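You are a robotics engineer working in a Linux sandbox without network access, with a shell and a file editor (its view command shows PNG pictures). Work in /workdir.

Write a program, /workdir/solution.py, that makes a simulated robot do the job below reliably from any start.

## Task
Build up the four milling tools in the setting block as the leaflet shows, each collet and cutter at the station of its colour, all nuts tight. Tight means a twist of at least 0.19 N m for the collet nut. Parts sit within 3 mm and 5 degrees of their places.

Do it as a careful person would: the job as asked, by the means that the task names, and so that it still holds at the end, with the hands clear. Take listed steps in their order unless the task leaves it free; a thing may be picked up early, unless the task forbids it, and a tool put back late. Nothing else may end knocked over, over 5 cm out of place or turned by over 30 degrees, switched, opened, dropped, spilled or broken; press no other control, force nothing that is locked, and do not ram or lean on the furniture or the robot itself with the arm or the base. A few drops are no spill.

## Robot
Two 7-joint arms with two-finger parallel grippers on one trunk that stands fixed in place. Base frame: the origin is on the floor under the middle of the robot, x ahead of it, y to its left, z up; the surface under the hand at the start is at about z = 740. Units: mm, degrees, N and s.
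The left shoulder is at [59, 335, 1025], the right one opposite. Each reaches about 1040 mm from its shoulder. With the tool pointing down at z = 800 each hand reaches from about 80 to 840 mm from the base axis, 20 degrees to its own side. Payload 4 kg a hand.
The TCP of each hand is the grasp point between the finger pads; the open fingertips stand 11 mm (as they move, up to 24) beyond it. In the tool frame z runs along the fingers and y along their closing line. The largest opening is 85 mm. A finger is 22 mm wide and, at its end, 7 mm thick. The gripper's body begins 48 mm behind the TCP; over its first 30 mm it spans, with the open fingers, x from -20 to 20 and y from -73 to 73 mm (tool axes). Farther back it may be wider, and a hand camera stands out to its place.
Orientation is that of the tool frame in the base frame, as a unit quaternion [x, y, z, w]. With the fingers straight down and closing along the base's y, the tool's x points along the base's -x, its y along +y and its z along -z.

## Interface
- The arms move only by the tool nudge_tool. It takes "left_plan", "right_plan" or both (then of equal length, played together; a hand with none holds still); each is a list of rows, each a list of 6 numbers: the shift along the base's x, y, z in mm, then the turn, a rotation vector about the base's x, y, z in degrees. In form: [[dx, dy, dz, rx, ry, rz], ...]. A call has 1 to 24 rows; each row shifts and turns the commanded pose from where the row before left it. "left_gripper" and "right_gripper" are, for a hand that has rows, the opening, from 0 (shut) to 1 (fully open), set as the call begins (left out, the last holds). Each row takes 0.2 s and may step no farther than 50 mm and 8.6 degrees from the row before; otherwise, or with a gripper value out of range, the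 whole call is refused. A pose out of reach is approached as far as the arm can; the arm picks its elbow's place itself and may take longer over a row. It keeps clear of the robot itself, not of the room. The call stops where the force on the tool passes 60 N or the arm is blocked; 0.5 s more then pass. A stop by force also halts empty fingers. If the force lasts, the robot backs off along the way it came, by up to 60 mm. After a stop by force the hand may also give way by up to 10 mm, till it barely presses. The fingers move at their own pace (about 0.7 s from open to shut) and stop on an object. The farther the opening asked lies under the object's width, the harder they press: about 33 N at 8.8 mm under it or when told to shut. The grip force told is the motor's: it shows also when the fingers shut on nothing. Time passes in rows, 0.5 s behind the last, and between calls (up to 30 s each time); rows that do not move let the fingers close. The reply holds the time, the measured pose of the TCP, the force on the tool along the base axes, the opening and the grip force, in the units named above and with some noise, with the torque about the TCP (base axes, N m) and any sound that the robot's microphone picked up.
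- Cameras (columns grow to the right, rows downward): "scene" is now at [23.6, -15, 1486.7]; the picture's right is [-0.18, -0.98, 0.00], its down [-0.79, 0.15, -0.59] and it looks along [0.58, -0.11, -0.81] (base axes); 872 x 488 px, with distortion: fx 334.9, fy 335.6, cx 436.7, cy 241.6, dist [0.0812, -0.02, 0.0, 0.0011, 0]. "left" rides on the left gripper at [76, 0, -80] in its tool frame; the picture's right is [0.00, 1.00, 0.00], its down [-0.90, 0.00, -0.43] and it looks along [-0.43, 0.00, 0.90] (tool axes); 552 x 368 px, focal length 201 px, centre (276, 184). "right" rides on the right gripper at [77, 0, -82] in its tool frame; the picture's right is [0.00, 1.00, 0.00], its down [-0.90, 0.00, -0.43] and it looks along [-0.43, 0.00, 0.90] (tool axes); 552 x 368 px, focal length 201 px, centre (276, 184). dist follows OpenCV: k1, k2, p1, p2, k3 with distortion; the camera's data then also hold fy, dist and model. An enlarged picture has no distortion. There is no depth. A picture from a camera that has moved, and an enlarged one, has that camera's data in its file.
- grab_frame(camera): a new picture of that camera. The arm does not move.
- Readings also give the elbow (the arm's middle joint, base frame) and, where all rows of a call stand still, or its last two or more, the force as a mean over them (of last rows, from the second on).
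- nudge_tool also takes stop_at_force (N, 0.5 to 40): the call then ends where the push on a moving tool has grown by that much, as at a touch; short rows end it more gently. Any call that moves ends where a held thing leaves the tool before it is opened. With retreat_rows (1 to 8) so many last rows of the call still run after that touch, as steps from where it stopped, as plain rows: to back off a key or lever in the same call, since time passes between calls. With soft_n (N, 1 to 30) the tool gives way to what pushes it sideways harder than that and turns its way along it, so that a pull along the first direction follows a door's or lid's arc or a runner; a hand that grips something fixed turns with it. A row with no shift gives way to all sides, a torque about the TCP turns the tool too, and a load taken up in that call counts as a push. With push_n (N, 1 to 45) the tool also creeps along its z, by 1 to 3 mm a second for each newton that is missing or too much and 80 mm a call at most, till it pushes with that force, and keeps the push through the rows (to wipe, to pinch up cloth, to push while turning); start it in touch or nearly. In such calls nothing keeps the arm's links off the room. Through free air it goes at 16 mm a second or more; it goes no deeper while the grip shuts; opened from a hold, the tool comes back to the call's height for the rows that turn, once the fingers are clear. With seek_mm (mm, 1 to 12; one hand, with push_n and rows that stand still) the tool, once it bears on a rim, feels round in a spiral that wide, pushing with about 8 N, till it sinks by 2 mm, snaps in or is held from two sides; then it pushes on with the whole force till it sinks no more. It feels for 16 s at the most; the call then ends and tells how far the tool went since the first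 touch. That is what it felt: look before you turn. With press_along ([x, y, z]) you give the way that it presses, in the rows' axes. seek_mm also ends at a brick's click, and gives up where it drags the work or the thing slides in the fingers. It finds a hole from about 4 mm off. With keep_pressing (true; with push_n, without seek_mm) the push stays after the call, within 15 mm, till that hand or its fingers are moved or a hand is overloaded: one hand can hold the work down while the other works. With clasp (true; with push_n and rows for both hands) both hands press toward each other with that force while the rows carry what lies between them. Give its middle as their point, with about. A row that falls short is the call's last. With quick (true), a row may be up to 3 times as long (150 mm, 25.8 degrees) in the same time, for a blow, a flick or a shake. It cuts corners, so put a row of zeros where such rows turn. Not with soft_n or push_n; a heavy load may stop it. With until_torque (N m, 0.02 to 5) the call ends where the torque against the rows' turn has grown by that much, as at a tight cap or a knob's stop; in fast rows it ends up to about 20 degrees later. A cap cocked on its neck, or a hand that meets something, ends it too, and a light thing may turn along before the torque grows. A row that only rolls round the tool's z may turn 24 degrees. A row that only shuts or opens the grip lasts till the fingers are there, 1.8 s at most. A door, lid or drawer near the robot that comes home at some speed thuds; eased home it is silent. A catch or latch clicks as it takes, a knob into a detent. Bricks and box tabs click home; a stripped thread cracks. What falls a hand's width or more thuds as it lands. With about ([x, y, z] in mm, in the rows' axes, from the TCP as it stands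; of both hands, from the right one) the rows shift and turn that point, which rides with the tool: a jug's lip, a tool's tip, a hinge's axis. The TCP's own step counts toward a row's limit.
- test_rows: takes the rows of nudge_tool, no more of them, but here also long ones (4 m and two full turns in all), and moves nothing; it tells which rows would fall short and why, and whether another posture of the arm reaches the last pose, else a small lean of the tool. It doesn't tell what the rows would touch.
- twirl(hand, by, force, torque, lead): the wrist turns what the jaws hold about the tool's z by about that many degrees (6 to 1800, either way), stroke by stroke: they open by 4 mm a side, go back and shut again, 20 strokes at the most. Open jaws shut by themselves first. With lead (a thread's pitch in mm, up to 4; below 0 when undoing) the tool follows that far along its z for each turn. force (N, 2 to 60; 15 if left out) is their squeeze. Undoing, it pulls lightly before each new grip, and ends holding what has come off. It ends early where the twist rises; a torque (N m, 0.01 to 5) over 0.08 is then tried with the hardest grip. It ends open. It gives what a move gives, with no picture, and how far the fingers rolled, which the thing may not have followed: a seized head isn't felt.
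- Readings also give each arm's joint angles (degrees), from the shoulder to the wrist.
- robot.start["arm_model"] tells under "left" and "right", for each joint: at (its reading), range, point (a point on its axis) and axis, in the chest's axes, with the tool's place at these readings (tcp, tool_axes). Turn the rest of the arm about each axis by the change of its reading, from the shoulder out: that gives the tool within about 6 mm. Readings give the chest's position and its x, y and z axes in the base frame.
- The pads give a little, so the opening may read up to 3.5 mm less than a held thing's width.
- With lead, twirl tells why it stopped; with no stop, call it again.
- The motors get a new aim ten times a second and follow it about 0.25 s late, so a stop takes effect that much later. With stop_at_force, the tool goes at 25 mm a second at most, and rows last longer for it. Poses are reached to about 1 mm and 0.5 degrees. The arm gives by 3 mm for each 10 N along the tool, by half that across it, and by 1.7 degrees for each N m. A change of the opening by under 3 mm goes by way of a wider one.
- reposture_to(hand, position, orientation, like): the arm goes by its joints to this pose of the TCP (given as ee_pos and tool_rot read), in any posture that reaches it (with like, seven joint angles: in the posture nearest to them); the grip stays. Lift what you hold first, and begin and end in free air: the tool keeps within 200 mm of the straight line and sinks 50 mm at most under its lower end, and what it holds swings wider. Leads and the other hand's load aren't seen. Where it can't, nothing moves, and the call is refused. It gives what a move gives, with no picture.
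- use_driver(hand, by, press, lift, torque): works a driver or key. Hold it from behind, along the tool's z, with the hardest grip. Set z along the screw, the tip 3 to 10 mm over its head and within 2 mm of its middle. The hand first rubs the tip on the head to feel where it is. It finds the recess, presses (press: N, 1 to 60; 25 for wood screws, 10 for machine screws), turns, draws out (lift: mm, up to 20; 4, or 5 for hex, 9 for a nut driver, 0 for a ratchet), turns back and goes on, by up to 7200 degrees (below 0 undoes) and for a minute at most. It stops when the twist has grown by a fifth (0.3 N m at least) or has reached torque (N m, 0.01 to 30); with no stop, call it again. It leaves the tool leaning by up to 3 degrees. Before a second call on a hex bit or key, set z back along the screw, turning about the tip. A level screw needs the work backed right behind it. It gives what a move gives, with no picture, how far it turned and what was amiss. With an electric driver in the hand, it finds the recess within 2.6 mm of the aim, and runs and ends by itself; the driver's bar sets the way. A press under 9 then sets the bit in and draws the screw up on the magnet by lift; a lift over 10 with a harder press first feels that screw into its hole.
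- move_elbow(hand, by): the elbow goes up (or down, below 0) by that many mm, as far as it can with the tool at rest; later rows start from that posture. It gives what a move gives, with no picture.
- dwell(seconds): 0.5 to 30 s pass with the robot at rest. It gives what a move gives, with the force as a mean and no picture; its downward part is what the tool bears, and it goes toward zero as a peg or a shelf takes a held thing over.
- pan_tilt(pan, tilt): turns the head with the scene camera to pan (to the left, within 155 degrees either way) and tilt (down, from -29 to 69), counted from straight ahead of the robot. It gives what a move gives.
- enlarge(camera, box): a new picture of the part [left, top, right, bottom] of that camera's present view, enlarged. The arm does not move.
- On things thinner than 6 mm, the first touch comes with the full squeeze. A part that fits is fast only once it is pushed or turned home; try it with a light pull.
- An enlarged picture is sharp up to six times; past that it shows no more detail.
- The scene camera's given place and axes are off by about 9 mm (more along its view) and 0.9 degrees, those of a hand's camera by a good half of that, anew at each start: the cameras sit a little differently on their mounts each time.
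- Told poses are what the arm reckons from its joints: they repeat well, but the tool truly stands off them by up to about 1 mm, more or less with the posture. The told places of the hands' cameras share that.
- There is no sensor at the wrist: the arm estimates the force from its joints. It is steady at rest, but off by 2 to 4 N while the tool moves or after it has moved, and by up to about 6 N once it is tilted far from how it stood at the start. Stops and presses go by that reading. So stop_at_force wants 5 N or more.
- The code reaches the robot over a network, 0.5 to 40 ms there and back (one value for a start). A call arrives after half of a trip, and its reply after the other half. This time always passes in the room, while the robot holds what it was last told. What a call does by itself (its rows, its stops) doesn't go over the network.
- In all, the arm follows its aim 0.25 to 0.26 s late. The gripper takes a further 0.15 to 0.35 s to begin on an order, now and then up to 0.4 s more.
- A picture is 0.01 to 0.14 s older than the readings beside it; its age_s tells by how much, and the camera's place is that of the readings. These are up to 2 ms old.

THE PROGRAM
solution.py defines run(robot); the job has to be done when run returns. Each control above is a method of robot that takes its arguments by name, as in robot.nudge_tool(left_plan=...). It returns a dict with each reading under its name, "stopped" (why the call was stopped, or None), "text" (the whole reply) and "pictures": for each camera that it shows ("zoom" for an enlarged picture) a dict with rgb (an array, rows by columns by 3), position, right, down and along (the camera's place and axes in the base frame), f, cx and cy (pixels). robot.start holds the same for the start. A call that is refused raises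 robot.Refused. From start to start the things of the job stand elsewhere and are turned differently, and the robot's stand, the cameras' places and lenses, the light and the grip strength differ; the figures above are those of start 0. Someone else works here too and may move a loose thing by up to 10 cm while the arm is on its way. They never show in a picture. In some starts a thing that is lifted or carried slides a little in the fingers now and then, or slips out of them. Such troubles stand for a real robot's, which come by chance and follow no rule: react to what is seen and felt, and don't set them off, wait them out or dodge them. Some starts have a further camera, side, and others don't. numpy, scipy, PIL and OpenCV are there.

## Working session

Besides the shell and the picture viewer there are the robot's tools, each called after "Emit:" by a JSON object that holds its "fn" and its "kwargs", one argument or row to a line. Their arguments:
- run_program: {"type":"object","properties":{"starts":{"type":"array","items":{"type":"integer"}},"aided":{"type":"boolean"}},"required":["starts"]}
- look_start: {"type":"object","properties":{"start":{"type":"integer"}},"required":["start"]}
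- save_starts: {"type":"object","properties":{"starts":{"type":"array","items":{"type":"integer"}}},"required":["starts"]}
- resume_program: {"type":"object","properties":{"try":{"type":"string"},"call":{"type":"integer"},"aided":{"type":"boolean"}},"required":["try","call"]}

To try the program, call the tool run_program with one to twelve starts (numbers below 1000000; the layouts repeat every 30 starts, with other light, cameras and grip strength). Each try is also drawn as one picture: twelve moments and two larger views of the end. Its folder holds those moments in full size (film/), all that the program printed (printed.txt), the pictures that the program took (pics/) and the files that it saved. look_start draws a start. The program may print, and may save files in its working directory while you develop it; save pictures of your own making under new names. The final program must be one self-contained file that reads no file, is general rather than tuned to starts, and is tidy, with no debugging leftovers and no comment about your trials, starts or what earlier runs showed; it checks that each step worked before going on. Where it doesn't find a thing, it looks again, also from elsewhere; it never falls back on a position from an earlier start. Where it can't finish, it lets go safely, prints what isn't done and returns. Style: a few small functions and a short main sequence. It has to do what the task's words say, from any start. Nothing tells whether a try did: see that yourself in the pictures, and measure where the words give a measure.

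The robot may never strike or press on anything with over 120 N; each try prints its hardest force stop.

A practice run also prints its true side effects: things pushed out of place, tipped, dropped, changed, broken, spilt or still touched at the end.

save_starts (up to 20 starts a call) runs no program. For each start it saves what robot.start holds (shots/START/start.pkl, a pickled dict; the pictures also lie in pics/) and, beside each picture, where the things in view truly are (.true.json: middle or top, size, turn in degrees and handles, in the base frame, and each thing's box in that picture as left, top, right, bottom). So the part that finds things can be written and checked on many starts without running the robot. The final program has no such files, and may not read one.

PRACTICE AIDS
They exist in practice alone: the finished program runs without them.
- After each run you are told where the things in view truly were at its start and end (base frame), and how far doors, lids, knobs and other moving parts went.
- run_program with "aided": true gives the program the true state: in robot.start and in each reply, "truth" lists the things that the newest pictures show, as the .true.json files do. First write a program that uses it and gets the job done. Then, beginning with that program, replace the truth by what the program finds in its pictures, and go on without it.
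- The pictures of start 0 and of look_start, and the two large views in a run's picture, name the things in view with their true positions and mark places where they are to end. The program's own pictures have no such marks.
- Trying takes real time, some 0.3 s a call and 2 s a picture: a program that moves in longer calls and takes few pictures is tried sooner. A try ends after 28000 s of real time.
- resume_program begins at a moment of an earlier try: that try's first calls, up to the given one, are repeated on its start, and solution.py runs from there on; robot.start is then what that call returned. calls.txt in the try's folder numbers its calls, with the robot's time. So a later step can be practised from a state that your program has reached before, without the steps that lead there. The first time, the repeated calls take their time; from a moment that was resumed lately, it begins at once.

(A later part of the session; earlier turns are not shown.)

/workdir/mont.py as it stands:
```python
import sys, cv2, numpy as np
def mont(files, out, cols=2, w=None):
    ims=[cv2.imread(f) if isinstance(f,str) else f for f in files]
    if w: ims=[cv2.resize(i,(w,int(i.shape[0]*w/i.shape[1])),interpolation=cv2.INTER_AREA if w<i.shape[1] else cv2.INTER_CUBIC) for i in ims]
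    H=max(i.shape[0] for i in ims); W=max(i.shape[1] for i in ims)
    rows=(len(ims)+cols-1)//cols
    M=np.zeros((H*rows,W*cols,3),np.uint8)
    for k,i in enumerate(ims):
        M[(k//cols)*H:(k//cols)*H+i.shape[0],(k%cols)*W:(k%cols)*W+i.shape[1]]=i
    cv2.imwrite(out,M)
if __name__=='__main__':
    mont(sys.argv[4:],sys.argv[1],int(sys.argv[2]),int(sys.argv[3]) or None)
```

```bash
cd /workdir && cat p4_job.py
```

```text
# ---------------------------------------------------------------- keeping clear of things

def hand_points(width):
    """Points on the underside of the hand and its camera, in the tool frame."""
    body = [grid((-20, 20), span(73, 24), [-48]), grid((-45, 0, 45), span(60, 30), (-90, -150)),
            grid((55, 78, 100), span(22, 22), (-68, -115))]
    return np.vstack(finger_boxes(width) + body + [grid([0], (-width / 2 - 7, width / 2 + 7), [fingertip(width)])])


class Relief:
    """How high things stand on the bench."""

    def __init__(self, clutter, block, parts):
        spots = bench_spots(CELL, 0)
        heights, local = clutter.ravel().copy(), abs(block.local(spots))
        heights[(local[:, 0] < 64) & (local[:, 1] < 174)] = BENCH + 9
        heights[(local[:, 0] < 36) & (local[:, 1] < 154)] = block.place[2] + 10
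        for part in parts:
            for z in np.linspace(0, part.shape.height, 7):
                radius, point = part.shape.radius(z), part.point(z)
                near = apart(spots, point) < radius + 1
                heights[near] = np.maximum(heights[near], point[2] + (radius if part.lies else 0))
        self.near, self.wide = (ndimage.maximum_filter(as_map(heights), size) for size in (3, 9))

    @staticmethod
    def at(heights, points):
        cells = np.clip(np.rint((points[..., :2] - AREA[:, 0]) / CELL), 0, np.subtract(heights.shape, 1))
        return heights[tuple(np.moveaxis(cells.astype(int), -1, 0))]

    def overlaps(self, poses, points):
        """How deep these tool points reach into things at each pose: as they are, and with room to spare."""
        points = poses[:, None, :3] + points @ tool_axes(poses[:, 3], poses[:, 4]).transpose(0, 2, 1)
        return [(self.at(heights, points) - points[..., 2]).max(1) for heights in (self.near, self.wide)]

    def crowding(self, poses, points):
        near, wide = self.overlaps(poses, points)
        return np.clip(near, 0, 60) / 2 + np.clip(wide, 0, 30) / 15

    def free_spots(self):
        """Places with room all round to set a part down, which both hands reach."""
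        room = CELL * ndimage.distance_transform_edt(self.near < BENCH + 1).ravel()
        spots = bench_spots(CELL, BENCH)
        return [spots[(np.minimum(room, 75) - apart(spots, wanted) / 8).argmax()] for wanted in grid([480], (-50, -350))]


def grip_yaws(thing):
    return wrap(heading(thing.axes[:, 2]), 180) + span(180, 180) if thing.lies else span(200, 10)


def grip_poses(thing, yaw, tilt, depth):
    way = tool_axes(yaw, tilt)[:, :, 2]
    return np.c_[thing.held_spot + (depth - fingertip(thing.width))[:, None] * way, yaw, tilt]


def room_under(part):
    return part.held_spot[2] - max(part.hull[:, 2].min(), BENCH) - (1 if part.kind == "cutter" else 2.5)


def grip_depth(room, tilt):
    """How far the fingertips may go past the held spot, with this much room under it."""
    tilt = np.radians(np.minimum(abs(tilt), 60))
    return np.minimum((room - 11 * np.sin(tilt)) / np.cos(tilt), 14)


def clearance(part, tilt):
    """How far over its grip pose the hand is clear of the part."""
    return part.hull[:, 2].max() - part.held_spot[2] + 28 + abs(tilt) / 8


def ways(arm, part, goal, relief, failed):
    """The cheapest ways for this arm to bring the part to the goal: cost, pick pose and put pose."""
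    yaw, tilt, put_yaw = grid(grip_yaws(part), span(56, 8), grip_yaws(goal)).T
    slant = wrap(tilt - lean(part.axes[:, 2], yaw))
    put_tilt = wrap(slant + lean(goal.axes[:, 2], put_yaw))
    flats = tool_axes(put_yaw, put_tilt) @ tool_axes(yaw, tilt).transpose(0, 2, 1) @ part.axes[:, 0]
    miss = wrap(heading(goal.axes[:, 0]) - heading(flats), 180) * goal.keyed
    depth = np.minimum.reduce([grip_depth(part.shape.holds[0] - part.shape.floor + 100 * (abs(slant) > 60), slant),
                               grip_depth(room_under(part), tilt), grip_depth(room_under(goal), put_tilt)])
    picks, puts = grip_poses(part, yaw, tilt, depth), grip_poses(goal, put_yaw + miss, put_tilt, depth)
    cost = (tilt / 40) ** 2 + (put_tilt / 25) ** 2 + abs(put_yaw - yaw) / 400 + np.maximum(4 - depth, 0) / 2
    cost += arm.strain(raised(picks, 70)) + arm.strain(raised(puts, 70))
    cost += sum(2.0 * (abs(picks - pick) < [20, 20, 20, 35, 12]).all(1) for pick in failed)
    end_on = (part.kind == "cutter") & (abs(slant - 44) < 18)       # the camera would look along it
    usable = np.flatnonzero((abs(miss) <= 5) & (abs(put_tilt) < 58) & ~end_on & (cost < 40))
    if not len(usable):
        return []
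    hand = hand_points(part.opening)
    cost = cost[usable] + relief.crowding(picks[usable], hand) + relief.crowding(puts[usable], hand)
    return [(cost[i], picks[usable[i]], puts[usable[i]]) for i in np.argsort(cost)[:60:4]]


# ---------------------------------------------------------------- the job

SEAT = {"holder": -26.0, "collet": 31.0, "cutter": 23.0, "nut": 51.0}     # a seated part's foot, over the block's top
MOUTH = {"holder": 0.0, "collet": 55.0, "cutter": 68.0, "nut": 86.0}      # where its foot is when it begins to enter
SURE = {"holder": 0.5, "collet": 0.5, "cutter": 0.45, "nut": 0.68}       # the score from which a find counts
TRAVEL = 5.0                                                          # a nut goes down this far on its thread
SLIDE = 22.0                                                          # room for a part that slides down in the fingers
VIEWPOINTS = {"left": [(450, 230, 0), (545, 270, 48), (550, 230, 15), (700, 200, 15)],      # x, y and tilt
              "right": [(450, -150, 0), (530, -150, 15), (680, -170, 15), (545, -340, 48), (700, -500, 15),
                        (550, -520, 15), (535, -570, 48), (450, -520, 0)]}


def scans(visits):
    """The wide views, and the enlarged ones, that the arms take on these visits."""
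    wides, tiles = zip(*(arm.scan() for arm in visits))
    return wides, sum(tiles, [])


class Job:
    def __init__(self, robot):
        self.robot = robot
        self.arms = [Arm(robot, name) for name in ("left", "right")]
        self.block = self.clutter = None
        self.loose = ([Thing("holder", "steel", HOLDER) for _ in SIZES] + [Thing("nut", "black", NUT) for _ in SIZES]
                      + [Thing("collet", colour, collet(size)) for colour, size in SIZES.items()]
                      + [Thing("cutter", colour, cutter(size)) for colour, size in SIZES.items()])
        self.stacks = {colour: [] for colour in SIZES}
        self.refuted = []       # parts as they were thought to be where a close look did not show them
        self.failed = []        # pick poses that did not get their part

    def known(self, but=None):
        parts = self.loose + sum(self.stacks.values(), [])
        return [part for part in parts if part.place is not None and part is not but]

    def around(self, part):
        return [self.block] + [other for other in self.known(part) if apart(other.middle, part.middle) < 100]

    def relief(self, but=None):
        return Relief(self.clutter, self.block, self.known(but))

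    # -- getting about

    def route(self, arm, start, end, part=None):
        """Poses from start to end: up, across on the robot's side of the far things, and down."""
        if self.clutter is None:
            return [end]
        corners = np.array([start, start, end, end])
        if apart(start, end) > 120:
            corners[1:3, 0] = np.minimum(corners[1:3, 0], self.block.place[0] + 30)
        points = hand_points(arm.width)
        if arm.load:
            points = np.vstack([points, arm.load.hull[::4]])
        path = np.vstack([np.linspace(a, b, 40) for a, b in zip(corners, corners[1:])]) * [1, 1, 0, 1, 1]
        height = self.relief(part).overlaps(path, points)[1].max() + (8 + SLIDE if arm.load else 15)
        corners[:, 2] = max(height, min(start[2], end[2]))
        corners[:2, 2], corners[2:, 2] = max(corners[0, 2], start[2]), max(corners[0, 2], end[2])
        poses = [start]
        for pose in (*corners, end):
            if np.abs(pose - poses[-1]).max() > 1:
                poses.append(pose)
        return poses[1:] or [end]

    def make_room(self, arm):
        """Parks every arm but this one; and this one too, if its joints have to be unwound."""
        for other in self.arms:
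            if not other.load and (other.wound_up or other is not arm and apart(other.pose, other.home) > 20):
                other.nudge(other.rows_to(self.route(other, other.pose, other.home)))
                if other.wound_up or apart(other.pose, other.home) > 20:
                    other.unwind(other.home)

    def go(self, arm, pose, opening=None, part=None):
        arm.move(*self.route(arm, arm.pose, pose, part), opening=opening)

    # -- finding

    def visit(self, arm, poses):
        """Yields the arm at each of these poses, or as near to it as it gets."""
        self.make_room(arm)
        for pose in poses:
            arm.nudge(arm.rows_to(self.route(arm, arm.pose, pose)), 85)
            yield arm

    def visit_near(self, place):
        arm = min(self.arms, key=lambda arm: apart(arm.shoulder, place) + 60 * arm.side)
        return self.visit(arm, arm.viewpoints(place))

    def visit_all(self, shift):
        for arm in self.arms:
            yield from self.visit(arm, [viewpoint(x, y + shift, 0, tilt) for x, y, tilt in VIEWPOINTS[arm.name]])

    def inspect(self, find):
        """The find as measured in close-ups from two sides; None if they do not bear it out."""
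        views = [arm.look_at([find], 25) for arm in self.visit_near(find.middle)]
        others, guesses = self.around(find), [find]
        if find.lies:
            across, mark = turn_z(heading(find.axes[:, 2]))[:, 1], find.paint[1][0][1]
            guesses = [find.turned(pitch * across, mark) for pitch in (0, -14, 14)]
            guesses += [guess.turned(180 * UP, mark) for guess in guesses if find.kind == "cutter"]
        errors = [3, 3, 3, 5, 5, 5] if find.lies else [3, 3, 1, 0, 0, 5]
        [seen], quality = max((measure([guess], views, (9, 9, 15 * find.lies), errors, others, 90 * (find.kind == "holder"))
                               for guess in guesses), key=lambda result: result[1])
        return seen if quality > 0.35 and max(seen.painted(view, others) for view in views) > 0.4 else None

    def identify_missing(self, views, fallen=True):
        """Gives the parts without a place the best finds that no other part has. Doubtful finds are inspected first."""
        missing = {(part.kind, part.colour): part for part in self.loose if part.place is None}
        wanted = [[standing(part)] + (lying(part) if fallen else []) for part in missing.values()]
        for score, find in search(views, wanted, self.block):
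            score -= 0.25 * sum(other.like(find) and other.rests_like(find) for other in self.refuted)
            part = next((part for part in self.loose if part.like(find) and part.place is None), None)
            sure = score > SURE[find.kind] and not find.lies
            if part and (sure or fallen and score > 0.25) and not any(find.clashes(other) for other in self.known()):
                find = find if sure else self.inspect(find)
                if find:
                    part.place, part.axes, part.sunk = find.place, find.axes, find.sunk

    def prepare(self):
        for arm in self.arms:
            arm.unwind(np.array([530, 330 * arm.side, 1030, 0, 15]))
            arm.calibrate()
        for shift in (0, 70, -70):
            wides, tiles = scans(self.visit_all(shift))
            self.block = find_block(tiles)
            if self.block:
                break
        else:
            raise Trouble("the setting block was not found")
        self.identify_missing(tiles, fallen=False)
        self.identify_missing(tiles)
        self.clutter = clutter_map(wides)
        for part in self.known():
            away = as_map(apart(bench_spots(CELL, 0), part.middle))
            if part.kind != "cutter":
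                self.clutter[away < part.shape.width / 2 + 7] = BENCH
            if part.colour in SIZES:
                self.clutter[away < 45] = np.minimum(self.clutter[away < 45], BENCH + 25)

    def find_again(self, part, near):
        """Looks for a lost part: around where it was, then over the whole bench."""
        part.place = None
        for visits in [self.visit_near(near)] * (near is not None) + [self.visit_all(70), self.visit_all(-70)]:
            self.identify_missing(scans(visits)[1])
            if part.place is not None:
                return
        raise Trouble(f"the {part.kind} was not found")

    # -- taking and putting

    def seat(self, part, colour):
        stack = self.stacks[colour]
        place = stack[0].place if stack else self.block.place + self.block.axes @ BLOCK.stations[colour]
        place = np.r_[place[:2], self.block.place[2] + SEAT[part.kind]]
        return replace(part, place=place, axes=self.block.axes @ turn_z(90), sunk=-np.inf, keyed=part.kind == "holder", hold=0)

    def plan(self, part, seat):
        """An arm, its pick and put poses, and the goal: the seat, or a place on the way to it."""
        relief = self.relief(part)
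        goals = [(0, seat)] if part.kind == "cutter" or not part.lies else []
        for spot in relief.free_spots():
            if part.kind != "cutter":
                goals.append((6 * (not part.lies), replace(part, place=spot, axes=np.eye(3), hold=0)))
            if part.axes[2, 2] < 0.7:
                laid = lying(part)[12]
                laid.place = laid.place + spot * [1, 1, 0] + [part.shape.height / 2, 0, 0]
                goals += [(10, replace(laid, hold=hold)) for hold in range(len(part.shape.holds))]
        options = [(extra + cost, arm, pick, put, goal) for extra, goal in goals for arm in self.arms
                   for cost, pick, put in ways(arm, replace(part, hold=goal.hold), goal, relief, self.failed)]
        for _, arm, pick, put, goal in sorted(options, key=lambda option: option[0])[:40]:
            self.make_room(arm)
            if arm.reaches([raised(pick, 60), pick, raised(pick, 60), raised(put, 60), put]):
                return arm, pick, put, goal
        raise Trouble(f"the {part.kind} is out of reach")

    def sight(self, arm, part):
        """Measures the part from over it. Tells how far its held spot and its heading were off, or None."""
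        view, frame = arm.look_at([part], 14), turn_z(arm.pose[3])
        errors = [3, 3, 0.3 + 2 * part.lies, 0, 5 * part.lies, 5]
        others = self.around(part)
        [seen], quality = measure([part], [view], (9, 9, 1.5 * (part.kind == "collet")), errors, others,
                                  (24 + 66 * part.lies) * (part.kind == "holder"), frame)
        if quality < 0.25 or seen.painted(view, others) < 0.3:
            return None
        turned = wrap(heading(seen.axes[:, 2]) - heading(part.axes[:, 2])) * part.lies
        off = np.r_[seen.held_spot - part.held_spot, turned, 0]
        part.place, part.axes = seen.place, seen.axes
        return off

    def approach(self, arm, part, pick):
        """Brings the open fingers down around the part."""
        above = clearance(part, pick[4])
        self.go(arm, raised(pick, above), part.opening)
        for _ in range(3):
            off = self.sight(arm, part)
            if off is None:
                self.refuted.append(replace(part))
                raise Lost(f"the {part.kind} is not where it was")
            pick = pick + off
            self.go(arm, raised(pick, above))
            if np.abs(off).max() < 5:
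                break
        thin = part.lies and part.kind == "cutter"      # the fingertips feel for what it lies on
        if arm.lower(arm.place[2] - pick[2] + 4 * thin, step=4 - 2 * thin) and arm.place[2] > pick[2] + 3:
            for side in (1, -1):
                tip = arm.place + arm.axes @ [0, side * (arm.width / 2 + 4), fingertip(arm.width)]
                near = as_map(apart(bench_spots(CELL, 0), tip) < 5)
                self.clutter[near] = np.maximum(self.clutter[near], tip[2])
            arm.move(raised(pick, above))
            raise Trouble(f"the fingers met something beside the {part.kind}")
        if not thin:
            arm.settle(pick[:3], 0.9)
        return pick

    def take(self, arm, part, pick):
        pick = self.approach(arm, part, pick)
        arm.grip(0)
        if not -3.8 < arm.width - part.width < 1.5 + part.lies:
            arm.grip(part.opening)
            arm.move(raised(pick, clearance(part, pick[4])))
            raise Lost(f"the fingers missed the {part.kind}")
        arm.note_grip(part)

    def set_down(self, arm, part, goal, yaw):
        self.go(arm, raised(arm.pose_for(goal, yaw), 8 + SLIDE + 25 * (goal.sunk > 0)), part=part)
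        arm.check_load()
        pose = arm.pose_for(goal, yaw)
        arm.move(raised(pose, arm.held.place[2] - goal.place[2]))
        arm.lower(arm.place[2] - pose[2] + 10, step=3)
        part.place = arm.held.place * [1, 1, 0] + goal.place * UP
        part.axes = arm.held.axes if goal.lies else upright(arm.held.axes)
        self.release(arm, part)

    def release(self, arm, part):
        arm.let_go()
        arm.move(raised(arm.pose, clearance(part, arm.pose[4])))

    def check_station(self, arm, part, colour):
        """Measures the station past the held part: the block, or what stands in it."""
        stack = self.stacks[colour]
        view = arm.look_at(stack[-2:], 8) if stack else arm.look_at([self.seat(part, colour)], 45)
        others = [arm.held] + [other for beside in self.stacks.values() if beside is not stack for other in beside]
        seen, quality = measure(stack or [self.block], [view], (4.5, 4.5, 0), [2, 2, 0.3, 0, 0, 0.5 * (not stack)], others)
        if quality < 0.2:
            raise Trouble(f"the {colour} station does not look as it should")
        for thing, fitted in zip(stack or [self.block], seen):
            thing.place, thing.axes = np.r_[fitted.place[:2], thing.place[2]], fitted.axes

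    def insert(self, arm, part, colour, yaw):
        """Brings the held part over the station, measures both, and lowers it into its seat."""
        seat = self.seat(part, colour)
        mouth = MOUTH[part.kind] - SEAT[part.kind]
        over = mouth + 10 + SLIDE
        self.go(arm, raised(arm.pose_for(seat, yaw), over), part=part)
        for attempt in range(3):
            arm.check_load()
            self.check_station(arm, part, colour)
            aim = self.seat(part, colour)
            pose = arm.pose_for(aim, yaw)
            height = max(arm.held.place[2] - aim.place[2] - 4, mouth + 3)
            arm.move(raised(pose, height))
            if not arm.lower(height - mouth - 3):
                arm.settle(aim.place + (mouth + 3) * UP, 0.5, arm.load.place)
            gap = self.sink(arm, aim, mouth)
            if gap < min(mouth - 10, 12):
                part.place, part.axes, part.sunk = aim.place, aim.axes, -np.inf
                self.release(arm, part)
                return gap
            arm.move(raised(arm.pose, over - (arm.held.place - aim.place)[2]))
        raise Trouble(f"the {part.kind} does not go into the {colour} station")

    def sink(self, arm, seat, mouth):
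        """Lowers the held part, feeling for the way in where it catches. Tells how far over its seat it ends."""
        def gap():
            return (arm.held.place - seat.place)[2]

        arm.lower(gap() + 1, step=3)
        if gap() > mouth - 6 and seat.kind != "nut":
            arm.nudge(STILL * 2, push_n=10, seek_mm=4, press_along=[0, 0, -1])
            arm.lower(gap() + 1, step=3)
        start = gap()
        for swing in [4, -4, -4, 4, 4, 4, 4, -4, -4, -4, -4, -4, -4] if seat.keyed and 3 < start < 14 else ():
            arm.nudge([[0, 0, 0, 0, 0, swing / 5]] * 5, push_n=8, press_along=[0, 0, -1],
                      about=(arm.held.place - arm.place).tolist())
            if gap() < start - 4:
                break
        return gap()

    def seated(self, arm, part, colour, gap):
        """Looks whether the released part sits in its seat. A cutter's height is felt better than it is seen."""
        view, others = arm.look_at([part], 14), [self.block, *self.stacks[colour]]
        [seen], quality = measure([part], [view], (0.5, 0.5, 12), [0.4, 0.4, 4, 0.5, 0.5, 2], others, 20 * (part.kind == "holder"))
        if quality < 0.25 or seen.painted(view, others) < 0.2:
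            raise Lost(f"the {part.kind} is not in its station")
        gap = min(seen.place[2] - part.place[2], gap if part.kind == "cutter" else np.inf)
        part.place, part.axes = seen.place, upright(seen.axes)
        return gap < 2.5

    def transfer(self, part, colour):
        """One move of the part toward its seat. Tells whether it is seated now."""
        seat = self.seat(part, colour)
        arm, pick, put, goal = self.plan(part, seat)
        part.hold = goal.hold
        self.failed.append(pick)
        self.take(arm, part, pick)
        self.failed.pop()
        try:
            if goal is not seat:
                return self.set_down(arm, part, goal, put[3])
            gap = self.insert(arm, part, colour, put[3])
        except Trouble as trouble:
            if arm.load:
                self.set_down(arm, part, replace(part), pick[3])
                raise
            if apart(arm.place, put) > 20:
                part.place = (part.middle + arm.place) / 2
                raise Lost(str(trouble))
            part.place, part.axes, part.sunk, gap = seat.place, seat.axes, -np.inf, np.inf
            arm.move(raised(arm.pose, 10), opening=part.opening)
        return self.seated(arm, part, colour, gap)

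    def fit_part(self, kind, colour):
        """Gets a part of this kind into the station."""
        parts = [part for part in self.loose if part.kind == kind and part.colour in (colour, "steel", "black")]
        part = max(parts, key=lambda part: -np.inf if part.place is None else part.place[1])
        lost = part.place is None
        for _ in range(12):
            if lost:
                self.find_again(part, part.place)
            try:
                lost = False
                if self.transfer(part, colour):
                    self.loose.remove(part)
                    part.place = self.seat(part, colour).place
                    return self.stacks[colour].append(part)
            except Trouble as trouble:
                print(f"{colour} station: {trouble}; trying again")
                lost = isinstance(trouble, Lost)
        raise Trouble(f"the {kind} could not be fitted")

    def tighten(self, colour):
        """Screws the station's nut down until its twist has risen, and looks whether it has gone down."""
        nut, relief = self.stacks[colour][-1], self.relief(self.stacks[colour][-1])
        tight = nut.place[2] - TRAVEL
        for _ in range(3):
            poses = grip_poses(nut, span(90, 30), np.zeros(7), np.full(7, NUT.holds[0] - NUT.floor))
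            arm, pose = min(((arm, pose) for arm in self.arms for pose in poses),
                            key=lambda way: way[0].strain(raised(way[1], 50)[None])[0] + apart(way[0].place, nut.place) / 1000)
            self.make_room(arm)
            pose = self.approach(arm, nut, pose)
            reason = arm.screw()
            arm.move(raised(arm.pose, clearance(nut, 0) + 25))
            [seen], quality = measure([nut], [arm.look_at([nut], 14)], (1.5, 1.5, 7.5), [1, 1, 4, 0, 0, 0], self.stacks[colour][:-1])
            nut.place = seen.place
            if "torque" in reason and quality > 0.25 and nut.place[2] < tight + 2:
                return
        raise Trouble("the nut did not screw down")


def run(robot):
    job, undone = Job(robot), {}
    try:
        job.prepare()
    except Trouble as trouble:
        return print(f"Nothing is built: {trouble}.")
    for kind in ("holder", "collet", "cutter", "nut"):
        for colour in SIZES:
            try:
                if colour not in undone:
                    job.fit_part(kind, colour)
                    if kind == "nut":
                        job.tighten(colour)
            except Trouble as trouble:
                undone[colour] = trouble
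    job.make_room(None)
    for colour, trouble in undone.items():
        print(f"The {colour} tool is not finished: {trouble}.")
```

```bash
cd /workdir && cat hooks.py && cat dbg.py && cat lg.sh ev.sh raw.sh && cat mock.py
```

```text
# ======== DEV ONLY: made-up slides at one station, drops at another
_H = {}
_ji = Job.__init__
def _jinit(s, robot):
    _ji(s, robot); r = _H['rng'] = np.random.default_rng(int(abs(sum(robot.start['left_ee_pos']) * 10)))
    _H['slide'], _H['drop'] = r.permutation(list(SIZES))[:2]; _H['done'] = set(); _log('HOOK', _H['slide'], _H['drop'])
Job.__init__ = _jinit
_fp = Job.fit_part
def _fit(s, kind, colour):
    _H['now'] = kind, colour
    if colour in (_H['slide'], _H['drop']): _fp(s, kind, colour)
Job.fit_part = _fit
Job.tighten = lambda s, c: None
_go = Job.go
def _hgo(s, arm, pose, opening=None, part=None):
    now, r = _H['now'], _H['rng']
    if arm.load and now not in _H['done']:
        _H['done'].add(now); load, arm.load = arm.load, None; w = arm.width
        if now[1] == _H['slide']:
            by = r.uniform(*{'holder': (8, 19), 'collet': (4, 9), 'cutter': (8, 19), 'nut': (5, 13)}[now[0]]); _log('HOOK slide', round(by, 1))
            arm.grip(w + 8); arm.move(raised(arm.pose, by)); arm.grip(0); arm.load = load
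        elif now[0] in _DROPS:
            t = arm.pose[4]; _log('HOOK drop')
            arm.move(raised(arm.pose, 55 + 25 * (now[0] == 'cutter')))
            arm.move(arm.pose + [0, 0, 0, 0, (35 if t < 12 else -35) * (1 + .3 * (now[0] == 'nut'))]); arm.grip(w + 20); arm.load = load; arm.grip(0)
        else: arm.load = load
    _go(s, arm, pose, opening, part)
Job.go = _hgo
_DROPS = ('holder', 'collet', 'cutter', 'nut')


# ======== DEV ONLY
import pickle as _pk, time as _tm, sys as _sys, traceback as _tb
np.set_printoptions(precision=1, suppress=True, linewidth=200)
_L = open('log.txt', 'w'); _REC = []; _TRUTH = {}; _ALL = {}; _NOW = [0]; _N = [0]; _T0 = _tm.time()
def _log(*a): print(f'[{_N[0]} {_NOW[0]:.0f}]', *a, file=_L, flush=True)
_NAMES = {'twist drill':('cutter','red'),'end mill':('cutter','blue'),'ball mill':('cutter','green'),'reamer':('cutter','yellow'),'tool holder':('holder','steel'),'collet nut':('nut','black'),**{c+' collet':('collet',c) for c in SIZES}}
class _Proxy:
    def __init__(s, r): s._r = r; s.start = r.start; s.Refused = r.Refused
    def __getattr__(s, name):
        f = getattr(s._r, name)
        def call(**kw):
            _N[0] += 1
            try: o = f(**kw)
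            except Exception as e: _log('  !!', name, repr(e)[:300]); raise
            _NOW[0] = o.get('t', _NOW[0])
            if o.get('truth'): _TRUTH['t'] = o['truth']; _ALL.update({(t['name'], tuple(t['centre'])): t for t in o['truth']})
            h = kw.get('hand') or ('left' if 'left_plan' in kw else 'right')
            if name in ('nudge_tool', 'twirl', 'reposture_to'):
                rows = np.array(kw.get(h+'_plan', [[0]*6]))
                ex = {k: (np.round(v, 2).tolist()) for k, v in kw.items() if k not in (h+'_plan', 'hand', 'like', 'orientation')}
                txt = [l[:160] for l in o['text'].split('\n') if l and not l.startswith(('left_', 'right_', 't:', 'chest', 'head')) and 'joints allow' not in l and 'force on the tool changed' not in l]
                _log('  .', name[:5], h[0], len(rows), rows.sum(0)[:3], ex or '', '->', np.array(o[h+'_ee_pos']), 'F', np.array(o[h+'_ft_force']), 'w', o[h+'_grip_width'], 'J', np.int32(o[h+'_joint angles']), 'STOP' if o['stopped'] else '', txt or '')
            if name == 'test_rows' and any('fall short' in k for k in o): _log('  . test', h[0], o['text'][22:120].replace('\n', ' '))
            return o
        return call
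_vi = View.__init__
def _vinit(s, picture, mount, bench_colour, fingers=()):
    _vi(s, picture, mount, bench_colour, fingers); s.args = (dict(picture), np.array(mount), np.array(bench_colour), fingers)
View.__init__ = _vinit
def _cmp(th):
    T = [t for t in _TRUTH.get('t', []) if _NAMES.get(t['name']) == (th.kind, th.colour)]
    if not T: return ''
    t = min(T, key=lambda t: np.linalg.norm(np.array(t['centre']) - th.middle))
    return f"err {th.middle - t['centre']} tilt {np.degrees(np.arccos(np.clip(th.axes[2,2],-1,1))):.1f}/{t.get('tilt')}" + (f" yaw {wrap(heading(th.axes[:,0]) - t['yaw'], 180):.1f}" if th.kind == 'holder' else '')
def _plain(t): return dict(kind=t.kind, colour=t.colour, place=t.place, axes=t.axes, sunk=t.sunk)
_measure = measure
def measure(things, views, reach, errors, others=(), twist=0, frame=np.eye(3)):
    out, q = _measure(things, views, reach, errors, others, twist, frame)
    who = _sys._getframe(1).f_code.co_name
    if who not in ('sightings', 'find_block'):
        _log(' M', len(_REC), who, things[-1].kind, f'q {q:.2f} p {out[-1].painted(views[0], others) if things[0].kind != "block" else 0:.2f} moved', out[0].place - things[0].place, 'at', out[-1].place, _cmp(out[-1]))
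        _REC.append(0); _dump(f'm{len(_REC)-1}', dict(who=who, things=[_plain(t) for t in things], out=[_plain(t) for t in out], q=q, views=[v.args for v in views], reach=reach, errors=errors, others=[_plain(t) for t in others], twist=twist, frame=frame, truth=_TRUTH.get('t')))
    return out, q
_search = search
def search(views, wanted, block):
    o = _search(views, wanted, block)
    for rests in wanted:
        n = 4 if rests[0].kind in ('holder', 'nut') else 1
        _log(' S', rests[0].kind, rests[0].colour, len(rests), ' '.join([f'{s:.2f}@{p.middle[0]:.0f},{p.middle[1]:.0f}' + (f'L{heading(p.axes[:,2]):.0f}' if p.lies else 'U' * int(p.axes[2,2] < 0)) for s, p in o if p.like(rests[0])][:n+2]))
    return o
def _wrap(cls, name, show):
    f = getattr(cls, name)
    def g(s, *a, **k):
        try: o = f(s, *a, **k)
        except Trouble as e: _log('X', name, e); raise
        show(s, a, o); return o
    setattr(cls, name, g)
def _dump(n, x): _pk.dump(x, open(n + '.pkl', 'wb'))
_wrap(Job, 'identify_missing', lambda s, a, o: (_dump(f's{_N[0]}', [v.args for v in a[0]]), _dump(f't{_N[0]}', list(_TRUTH.get('t', [])))))
_wrap(Job, 'prepare', lambda s, a, o: _log('BLOCK', s.block.place, heading(s.block.axes[:, 0])))
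_wrap(Job, 'plan', lambda s, a, o: _log('PLAN', a[0].kind, a[0].colour, o[0].name, o[1], o[2], 'seat' if o[3] is a[1] else f'STAGE hold {o[3].hold} lies {o[3].lies}'))
_wrap(Job, 'sink', lambda s, a, o: _log(' gap', round(o, 1)))
_wrap(Job, 'transfer', lambda s, a, o: _log('DONE' if o else 'notyet', a[0].kind, a[1]))
_wrap(Job, 'tighten', lambda s, a, o: _log('TIGHT', a[0]))
_cl = Arm.check_load; _LK = {}; _SC = []; _lo = looks; _re = recognise
def looks(part, view): _LK['x'] = part, view; return _lo(part, view)
def recognise(*a): o = _re(*a); _SC.append(o[0]); return o
_pr = print
def print(*a, **k):
    if 'file' in k: return _pr(*a, **k)
    if 'trying again' not in str(a[0]): _pr(str(a[0])[:90])
def _check(s):
    _SC.clear(); _cl(s); part, before = _LK['x']; base = s.in_base(s.first_load)
    _dump(f'g{len(_REC)-1}', dict(part=_plain(part), before=before.args, base=_plain(base), place=s.place, axes=s.axes, yaw=s.pose[3]))
    _log(f' LOAD {max(_SC[:9]):.2f} {max(_SC):.2f} slid', (s.held.held_spot - base.held_spot) @ turn_z(s.pose[3]), 'swung', round(rotvec(s.held.axes @ base.axes.T) @ s.axes[:, 1]))
Arm.check_load = _check
_me = mount_error
def mount_error(*a):
    o = _me(*a); _log('MOUNT', np.round(o[0], 2).tolist(), round(o[1], 2)); return o
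_run = run
def run(robot):
    try: _run(_Proxy(robot))
    except BaseException: _log(_tb.format_exc()); print('CRASH')
    _log('END real', round(_tm.time() - _T0), 'cpu', round(_tm.process_time()), 'MB', __import__('resource').getrusage(0).ru_maxrss // 1024)
# lg.sh start [pattern]  -> newest log of that start without the raw calls
D=$(ls -d runs/*_start$1 | tail -1); grep -v '\]   \. ' $D/log.txt | cut -c1-${2:-200}
# ev.sh START [width] -> only the unusual lines of the newest log
bash lg.sh $1 ${2:-170} | awk '/BLOCK/{on=1} on' | grep -v ' M .*q 0\.[4-9].*moved \[ *-\?[0-2]\.[0-9]* *-\?[0-2]\.[0-9]* *-\?[0-2]\.[0-9]* *\]\|PLAN.*seat\|DONE\| gap -\?[0-4]\.\|TIGHT\|BLOCK' | sed 's/  */ /g'
# raw.sh START from to -> raw calls
D=$(ls -d runs/*_start$1 | tail -1); awk -v a=$2 -v b=$3 '{n=substr($1,2)+0} n>=a&&n<=b' $D/log.txt | sed "s/  */ /g; s/the commanded pose is now the measured one//; s/_gripper//; s/stop_at_force/sf/" | cut -c1-${4:-190}
# dry run of the control flow on a perfect kinematic robot (no vision)
exec(open('dev.py').read())
import json
s=int(sys.argv[1]); start=pickle.load(open(f'shots/{s}/start.pkl','rb'))
T=json.load(open(f'shots/{s}/pics/000_scene.true.json')); T=T if isinstance(T,list) else [v for v in T.values() if isinstance(v,list)][0]
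class Mock:
    class Refused(Exception): pass
    def __init__(s): s.start=start; s.r={k:v for k,v in start.items() if k!='pictures'}; s.n=0; s.rows=0
    def out(s,**k): return {**s.r,'stopped':None,'text':'',**k}
    def j(s,h,R,p):
        az=heading(np.array(p)-[59,335 if h=='left' else -335,0]); s.r[h+'_joint angles']=[0]*6+[wrap((heading(R[:,1])+90-az)*(-1 if h=='left' else 1)-20)]
        s.r[h+'_ee_pos']=list(p); s.r[h+'_tool_rot']=list(Rotation.from_matrix(R).as_quat())
    def nudge_tool(s,**k):
        h='left' if 'left_plan' in k else 'right'; p=np.array(s.r[h+'_ee_pos']); R=Rotation.from_quat(s.r[h+'_tool_rot']).as_matrix(); s.n+=1
        assert 1<=len(k[h+'_plan'])<=24; json.dumps(k)
        for r in k[h+'_plan']:
            assert np.linalg.norm(r[:3])<=50 and np.linalg.norm(r[3:])<=8.6,r
            p=p+r[:3]; R=turn(r[3:])@R; s.rows+=1
        s.j(h,R,p)
        if h+'_gripper' in k: s.r[h+'_grip_width']=85*k[h+'_gripper'] or s.r[h+'_grip_width']-15
        return s.out()
    def reposture_to(s,hand,position,orientation,like): s.j(hand,Rotation.from_quat(orientation).as_matrix(),position); return s.out()
    def test_rows(s,**k): json.dumps(k); assert len(list(k.values())[0])<=24; return {}
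    def enlarge(s,camera,box): return {'pictures':{'zoom':start['pictures'][camera]}}
    def twirl(s,**k): return s.out(**{'fingers rolled':1250,'stopped':'the twist at the wrist rose to the torque'})
mount_error=lambda *a:(np.zeros(6),1)
Arm.check_load=lambda s:None; looks=lambda *a:None; Job.inspect=lambda s,f:f
measure=lambda things,*a,**k:(things,1)
Thing.painted=lambda *a:1
find_block=lambda v:Thing('block','steel',BLOCK,np.array([630.,-100 if s==0 else -250,779]))
clutter_map=lambda v:as_map(bench_spots(CELL,0)[:,0]*0+BENCH)
def search(views,wanted,block):
    o=[]
    for p,t in [(r[-1] if t['tilt'] else r[0],t) for r in wanted for t in T]:
        if NAMES.get(t['name'])==(p.kind,p.colour) and bool(t['tilt'])==p.lies:
            A=turn_z(t['yaw']) if not t['tilt'] else turn_z(-85)@turn([0,84,0]); o.append((1,replace(p,axes=A,place=np.array(t['centre'])-A[:,2]*p.shape.height/2)))
    return o
_p=Job.plan
def plan(s,part,seat):
    o=_p(s,part,seat)
    if len(sys.argv)>2: print(part.kind,part.colour,o[0].name,o[1].round(),o[2].round(),'seat' if o[3] is seat else 'STAGE')
    return o
Job.plan=plan
m=Mock(); run(m); print(m.n,'calls',m.rows,'rows')
```

```bash
cd /workdir && ls runs | tr '\n' ' '; echo; for d in runs/01[24]_start*; do echo "$d: $(grep -c 'slipped' $d/log.txt) slips; $(grep 'slipped' $d/log.txt | head -3 | cut -c1-70 | tr '\n' '|') $(tail -1 $d/log.txt | cut -c1-80)"; done; df -h /workdir | tail -1
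```

```text
002_start0 003_start0 004_start0 005_start0 006_start1 006_start12 006_start18 006_start2 006_start3 006_start7 007_start0 008_start0 009_start0 010_start1 010_start2 010_start3 010_start4 010_start5 010_start6 010_start7 010_start8 011_start1 011_start10 011_start13 011_start17 011_start2 011_start3 011_start5 011_start6 011_start8 011_start9 012_start1 012_start13 012_start2 012_start3 012_start5 012_start6 012_start8 012_start9 013_start5 014_start1 014_start10 014_start11 014_start2 014_start3 014_start4 014_start7 014_start8 014_start9 015_start32 015_start33 015_start35 015_start36 015_start39 015_start40 015_start42 015_start43 
runs/012_start1: 0 slips;  [335 843] END real 1518 cpu 73 MB 310
runs/012_start13: 0 slips;  [610 1056] END real 2023 cpu 97 MB 318
runs/012_start2: 2 slips;     raise Trouble(f"the {lost.kind} slipped out of the fingers")|<run_path>.Trouble: the holder slipped out of the fingers| [83 93] END real 226 cpu 36 MB 224
runs/012_start3: 2 slips;     raise Trouble(f"the {lost.kind} slipped out of the fingers")|<run_path>.Trouble: the holder slipped out of the fingers| [83 91] END real 216 cpu 31 MB 308
runs/012_start5: 0 slips;  [553 936] END real 1791 cpu 88 MB 305
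runs/012_start6: 0 slips;  [369 986] END real 1856 cpu 74 MB 312
runs/012_start8: 2 slips;     raise Trouble(f"the {lost.kind} slipped out of the fingers")|<run_path>.Trouble: the holder slipped out of the fingers| [83 91] END real 230 cpu 42 MB 289
runs/012_start9: 2 slips;     raise Trouble(f"the {lost.kind} slipped out of the fingers")|<run_path>.Trouble: the holder slipped out of the fingers| [117 143] END real 325 cpu 41 MB 317
runs/014_start1: 0 slips;  [368 630] END real 1322 cpu 82 MB 319
runs/014_start10: 0 slips;  [509 588] END real 1258 cpu 80 MB 306
runs/014_start11: 0 slips;  [364 640] END real 1377 cpu 67 MB 312
runs/014_start2: 0 slips;  [446 729] END real 1571 cpu 79 MB 311
runs/014_start3: 0 slips;  [637 673] END real 1558 cpu 98 MB 330
runs/014_start4: 0 slips;  [367 643] END real 1409 cpu 65 MB 306
runs/014_start7: 1 slips; [105 128] X transfer the holder slipped out of the fingers| [371 648] END real 1353 cpu 101 MB 304
runs/014_start8: 3 slips; [413 474] X transfer the cutter slipped out of the fingers|[516 563] X transfer the nut slipped out of the fingers|[537 603] X transfer the nut slipped out of the fingers| [676 952] END real 1971 cpu 134 MB 310
runs/014_start9: 1 slips; [99 111] X transfer the holder slipped out of the fingers| [574 741] END real 1615 cpu 114 MB 319
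/dev/vda        252G  7.1G   75G   9% /
```

```bash
cd /workdir && cat t15.py ly.py dev.py | head -120; ls runs/015_start33 | tr '\n' ' ' | cut -c1-1500
```

```text
# lying search on recorded views: true score / error, best false
exec(open('ly.py').read().split("if __name__=='__main__':\n    for s")[0])
def shape_for(kind,colour): return th(dict(kind=kind,colour=colour,place=np.zeros(3),axes=np.eye(3),sunk=-np.inf))
for a in sys.argv[1:]:
    run,c,kind=a.split(':'); c=int(c); V=views_of(run,c); b=block_of(run); t0=time.time()
    F=fallen(run,c,kind) if not kind.count('-') else []
    kc=NAMES[F[0]['name']] if F else tuple(kind.split('-')) if '-' in kind else (kind,'steel' if kind=='holder' else 'black')
    p=shape_for(*kc); o=search(V,[[standing(p)]+lying(p)],b); out=[]
    for sc,q in [x for x in o if x[1].lies][:4]:
        e=q.middle-F[0]['centre'] if F else np.full(3,99)
        out.append(f'{sc:.2f}'+(f' TRUE{np.int32(np.rint(e))} tilt{np.degrees(np.arccos(q.axes[2,2])):.0f} h{heading(q.axes[:,2]):.0f}' if np.hypot(*e[:2])<25 else f'@{q.middle[0]:.0f},{q.middle[1]:.0f}'))
    print(a,len(V),' | '.join(out),f'{time.time()-t0:.0f}s',flush=True)
exec(open('rv.py').read().split("if __name__")[0])
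import re
def run_dir(run): return 'runs/'+run.replace('_','_start')+'/'
def block_of(run):
    bl=[l for l in open(run_dir(run)+'log.txt') if 'BLOCK' in l][0]; n=[float(x) for x in re.findall(r'-?\d+\.?\d*(?:e-?\d+)?',bl.split('BLOCK')[1])]
    return Thing('block','steel',BLOCK,np.array(n[:3]),turn_z(n[3]))
def calls(run): return sorted(int(f.split('/s')[-1][:-4]) for f in glob.glob(run_dir(run)+'s[0-9]*.pkl'))
def views_of(run,c): return [View(*x) for x in pickle.load(open(run_dir(run)+f's{c}.pkl','rb'))]
def fallen(run,c,name=None):
    T=pickle.load(open(run_dir(run)+f't{c}.pkl','rb')); return [t for t in T if t['name'] in NAMES and t.get('tilt',0)>20 and (name is None or NAMES[t['name']][0]==name)]
def crop(v,p,half=75,size=360):
    u=v.pixel(np.array(p,float)); k=size/2/(half*v.scale(np.array(p,float)))
    M=np.array([[k,0,size/2-k*u[0]],[0,k,size/2-k*u[1]]]); img=np.clip(255*(v.rgb/255.)**0.7,0,255).astype(np.uint8)
    return cv2.warpAffine(img,M,(size,size),flags=cv2.INTER_CUBIC),M
if __name__=='__main__':
    for s in (32,33,35,36,39,40,42,43):
        run=f'015_{s}'; seen=set()
        for c in calls(run):
            for t in fallen(run,c):
                k=(t['name'],tuple(t['centre']))
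                if k not in seen: seen.add(k); print(run,c,{a:b for a,b in t.items() if a not in ('box','handles')})
import glob,pickle,time,sys,os
for f in sorted(glob.glob('p[0-9]_*.py')): exec(open(f).read())
from mont import mont
np.set_printoptions(precision=2, suppress=True, linewidth=180)
pic=lambda r:list(r['pictures'].values())[0]
def draw(v,E,im=None,k=1,col=(0,255,0)):
    if im is None: im=cv2.resize((255*(v.rgb[...,::-1]/255.)**.7).astype(np.uint8),None,fx=k,fy=k,interpolation=cv2.INTER_CUBIC)
    for u in (v.pixel(E[:,:3])+.5)*k-.5:
        if abs(u).max()<5000: cv2.circle(im,tuple(np.rint(u).astype(int).tolist()),1 if k>1 else 0,col,-1)
    return im
NAMES={'twist drill':('cutter','red'),'end mill':('cutter','blue'),'ball mill':('cutter','green'),'reamer':('cutter','yellow'),'tool holder':('holder','steel'),'collet nut':('nut','black'),**{c+' collet':('collet',c) for c in SIZES}}
def fing(r):
    a,h=r['arm'],r['hand']; R=Rotation.from_quat(a[h+'_tool_rot']).as_matrix()
    return [c@R.T+a[h+'_ee_pos'] for c in finger_boxes(a[h+'_grip_width'])]
def load006(s):
    S=pickle.load(open(f'runs/006_start{s}/shots.pkl','rb')); wide=[];tiles=[]
    for hand in('left','right'):
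        L=[r for r in S if r['hand']==hand and r['tag']=='f85'][1::-1]; a=L[0]['arm']
        m,q=mount_error([View(pic(r),np.zeros(6),[1,1,1]) for r in L],np.array(a[hand+'_ee_pos']),Rotation.from_quat(a[hand+'_tool_rot']).as_matrix())
        for r in S:
            if r['hand']==hand and r['tag']=='all': b=np.median(pic(r)['rgb'][:230].reshape(-1,3),0); wide.append(View(pic(r),m,b,fing(r)))
            if r['hand']==hand and r['tag']=='tile': tiles.append(View(pic(r),m,b,fing(r)))
    T={(t['name'],tuple(t['centre'])):t for r in S for t in r.get('truth',[])}
    return wide,tiles,list(T.values())
calls.txt film film.png g13.pkl g2.pkl g25.pkl g4.pkl g9.pkl log.txt m0.pkl m1.pkl m10.pkl m11.pkl m12.pkl m13.pkl m14.pkl m15.pkl m16.pkl m17.pkl m18.pkl m19.pkl m2.pkl m20.pkl m21.pkl m22.pkl m23.pkl m24.pkl m25.pkl m26.pkl m27.pkl m3.pkl m4.pkl m5.pkl m6.pkl m7.pkl m8.pkl m9.pkl pics printed.txt s143.pkl s205.pkl s273.pkl s293.pkl s362.pkl s430.pkl s498.pkl s76.pkl s92.pkl solution.py t143.pkl t205.pkl t273.pkl t293.pkl t362.pkl t430.pkl t498.pkl t76.pkl t92.pkl 
```

```bash
cd /workdir && python3 ly.py | cut -c1-200 | head -30
```

```text
015_32 76 {'name': 'green collet', 'centre': [575.0, -701.0, 751.0], 'size': [24.0, 24.0, 37.0], 'yaw': 17.0, 'tilt': 84, 'foot_top_z': [734.0, 768.0]}
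015_32 104 {'name': 'tool holder', 'centre': [821.0, 145.0, 762.0], 'size': [52.0, 44.0, 81.0], 'yaw': -143.0, 'tilt': 90, 'foot_top_z': [740.0, 784.0]}
015_32 281 {'name': 'red collet', 'centre': [408.0, -541.0, 752.0], 'size': [24.0, 24.0, 37.0], 'yaw': 88.0, 'tilt': 84, 'foot_top_z': [733.0, 770.0]}
015_32 338 {'name': 'twist drill', 'centre': [746.0, -493.0, 772.0], 'size': [8.0, 8.0, 84.0], 'yaw': -57.0, 'tilt': 90, 'foot_top_z': [767.0, 777.0]}
015_33 205 {'name': 'blue collet', 'centre': [579.0, -443.0, 752.0], 'size': [24.0, 24.0, 37.0], 'yaw': -71.0, 'tilt': 84, 'foot_top_z': [734.0, 769.0]}
015_33 293 {'name': 'blue collet', 'centre': [602.0, -441.0, 752.0], 'size': [24.0, 24.0, 37.0], 'yaw': -104.0, 'tilt': 84, 'foot_top_z': [733.0, 771.0]}
015_33 362 {'name': 'twist drill', 'centre': [538.0, -199.0, 744.0], 'size': [8.0, 8.0, 84.0], 'yaw': -84.0, 'tilt': 90, 'foot_top_z': [739.0, 749.0]}
015_35 158 {'name': 'tool holder', 'centre': [345.0, -27.0, 762.0], 'size': [52.0, 44.0, 81.0], 'yaw': 107.0, 'tilt': 90, 'foot_top_z': [740.0, 784.0]}
015_36 135 {'name': 'tool holder', 'centre': [378.0, 258.0, 769.0], 'size': [52.0, 44.0, 81.0], 'yaw': -173.0, 'tilt': 72, 'foot_top_z': [725.0, 813.0]}
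015_39 100 {'name': 'tool holder', 'centre': [496.0, 191.0, 762.0], 'size': [52.0, 44.0, 81.0], 'yaw': -27.0, 'tilt': 90, 'foot_top_z': [740.0, 784.0]}
015_39 607 {'name': 'ball mill', 'centre': [754.0, -377.0, 746.0], 'size': [12.0, 12.0, 84.0], 'yaw': 103.0, 'tilt': 90, 'foot_top_z': [738.0, 754.0]}
015_39 657 {'name': 'ball mill', 'centre': [470.0, -52.0, 746.0], 'size': [12.0, 12.0, 84.0], 'yaw': -88.0, 'tilt': 90, 'foot_top_z': [737.0, 754.0]}
015_40 138 {'name': 'tool holder', 'centre': [813.0, 153.0, 762.0], 'size': [52.0, 44.0, 81.0], 'yaw': -138.0, 'tilt': 90, 'foot_top_z': [740.0, 784.0]}
015_40 617 {'name': 'end mill', 'centre': [759.0, 14.0, 745.0], 'size': [10.0, 10.0, 84.0], 'yaw': 85.0, 'tilt': 90, 'foot_top_z': [738.0, 752.0]}
015_42 102 {'name': 'tool holder', 'centre': [468.0, 281.0, 766.0], 'size': [52.0, 44.0, 81.0], 'yaw': -84.0, 'tilt': 90, 'foot_top_z': [732.0, 800.0]}
015_42 592 {'name': 'reamer', 'centre': [580.0, -410.0, 747.0], 'size': [14.0, 14.0, 84.0], 'yaw': -137.0, 'tilt': 90, 'foot_top_z': [737.0, 757.0]}
015_43 100 {'name': 'tool holder', 'centre': [765.0, 231.0, 762.0], 'size': [52.0, 44.0, 81.0], 'yaw': -93.0, 'tilt': 90, 'foot_top_z': [740.0, 784.0]}
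```

```bash
cd /workdir && python3 -m cProfile -o prof t15.py 015_39:100:holder 015_33:362:cutter && python3 -c "
import pstats; pstats.Stats('prof').sort_stats('cumtime').print_stats(22)" | cut -c1-130 | tail -26
```

```text
015_39:100:holder 8 0.45 TRUE[1 0 1] tilt89 h-119 | 0.21@494,647 | 0.17@446,605 | 0.16@465,187 29s
015_33:362:cutter 8 0.32@936,-335 | 0.31 TRUE[2 0 0] tilt90 h-0 | 0.25@898,-316 | 0.14@703,-30 2s

   ncalls  tottime  percall  cumtime  percall filename:lineno(function)
    404/1    0.029    0.000   31.515   31.515 {built-in method builtins.exec}
        1    0.000    0.000   31.515   31.515 t15.py:1(<module>)
        2    0.001    0.000   30.994   15.497 <string>:77(search)
    28/12    0.003    0.000   30.973    2.581 {built-in method builtins.sorted}
       96    0.000    0.000   30.973    0.323 <string>:79(<genexpr>)
      110    0.005    0.000   30.972    0.282 <string>:65(sightings)
     2680    0.006    0.000   26.223    0.010 <string>:68(<genexpr>)
     3448    0.338    0.000   26.217    0.008 <string>:49(guesses)
    13756    0.066    0.000   14.812    0.001 <string>:252(edges)
    16796    0.490    0.000   12.341    0.001 <string>:245(in_sight)
    13568    1.925    0.000   11.937    0.001 <string>:331(agreement)
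    24789    5.554    0.000   10.403    0.000 <string>:240(hides)
    33874    2.717    0.000    9.128    0.000 <string>:296(sample)
     2758    0.017    0.000    5.637    0.002 <string>:45(evidence)
       94    0.001    0.000    4.560    0.049 <string>:460(measure)
    67216    4.368    0.000    4.368    0.000 <string>:279(pixel)
37169/27377    0.016    0.000    4.296    0.000 {built-in method builtins.max}
      188    0.002    0.000    4.246    0.023 <string>:493(<genexpr>)
       94    0.007    0.000    4.241    0.045 <string>:478(fitted)
    16796    2.219    0.000    3.592    0.000 <string>:119(inside)
    13756    0.801    0.000    3.198    0.000 <string>:128(outline)
   232861    3.170    0.000    3.170    0.000 {method 'reduce' of 'numpy.ufunc' objects}
```

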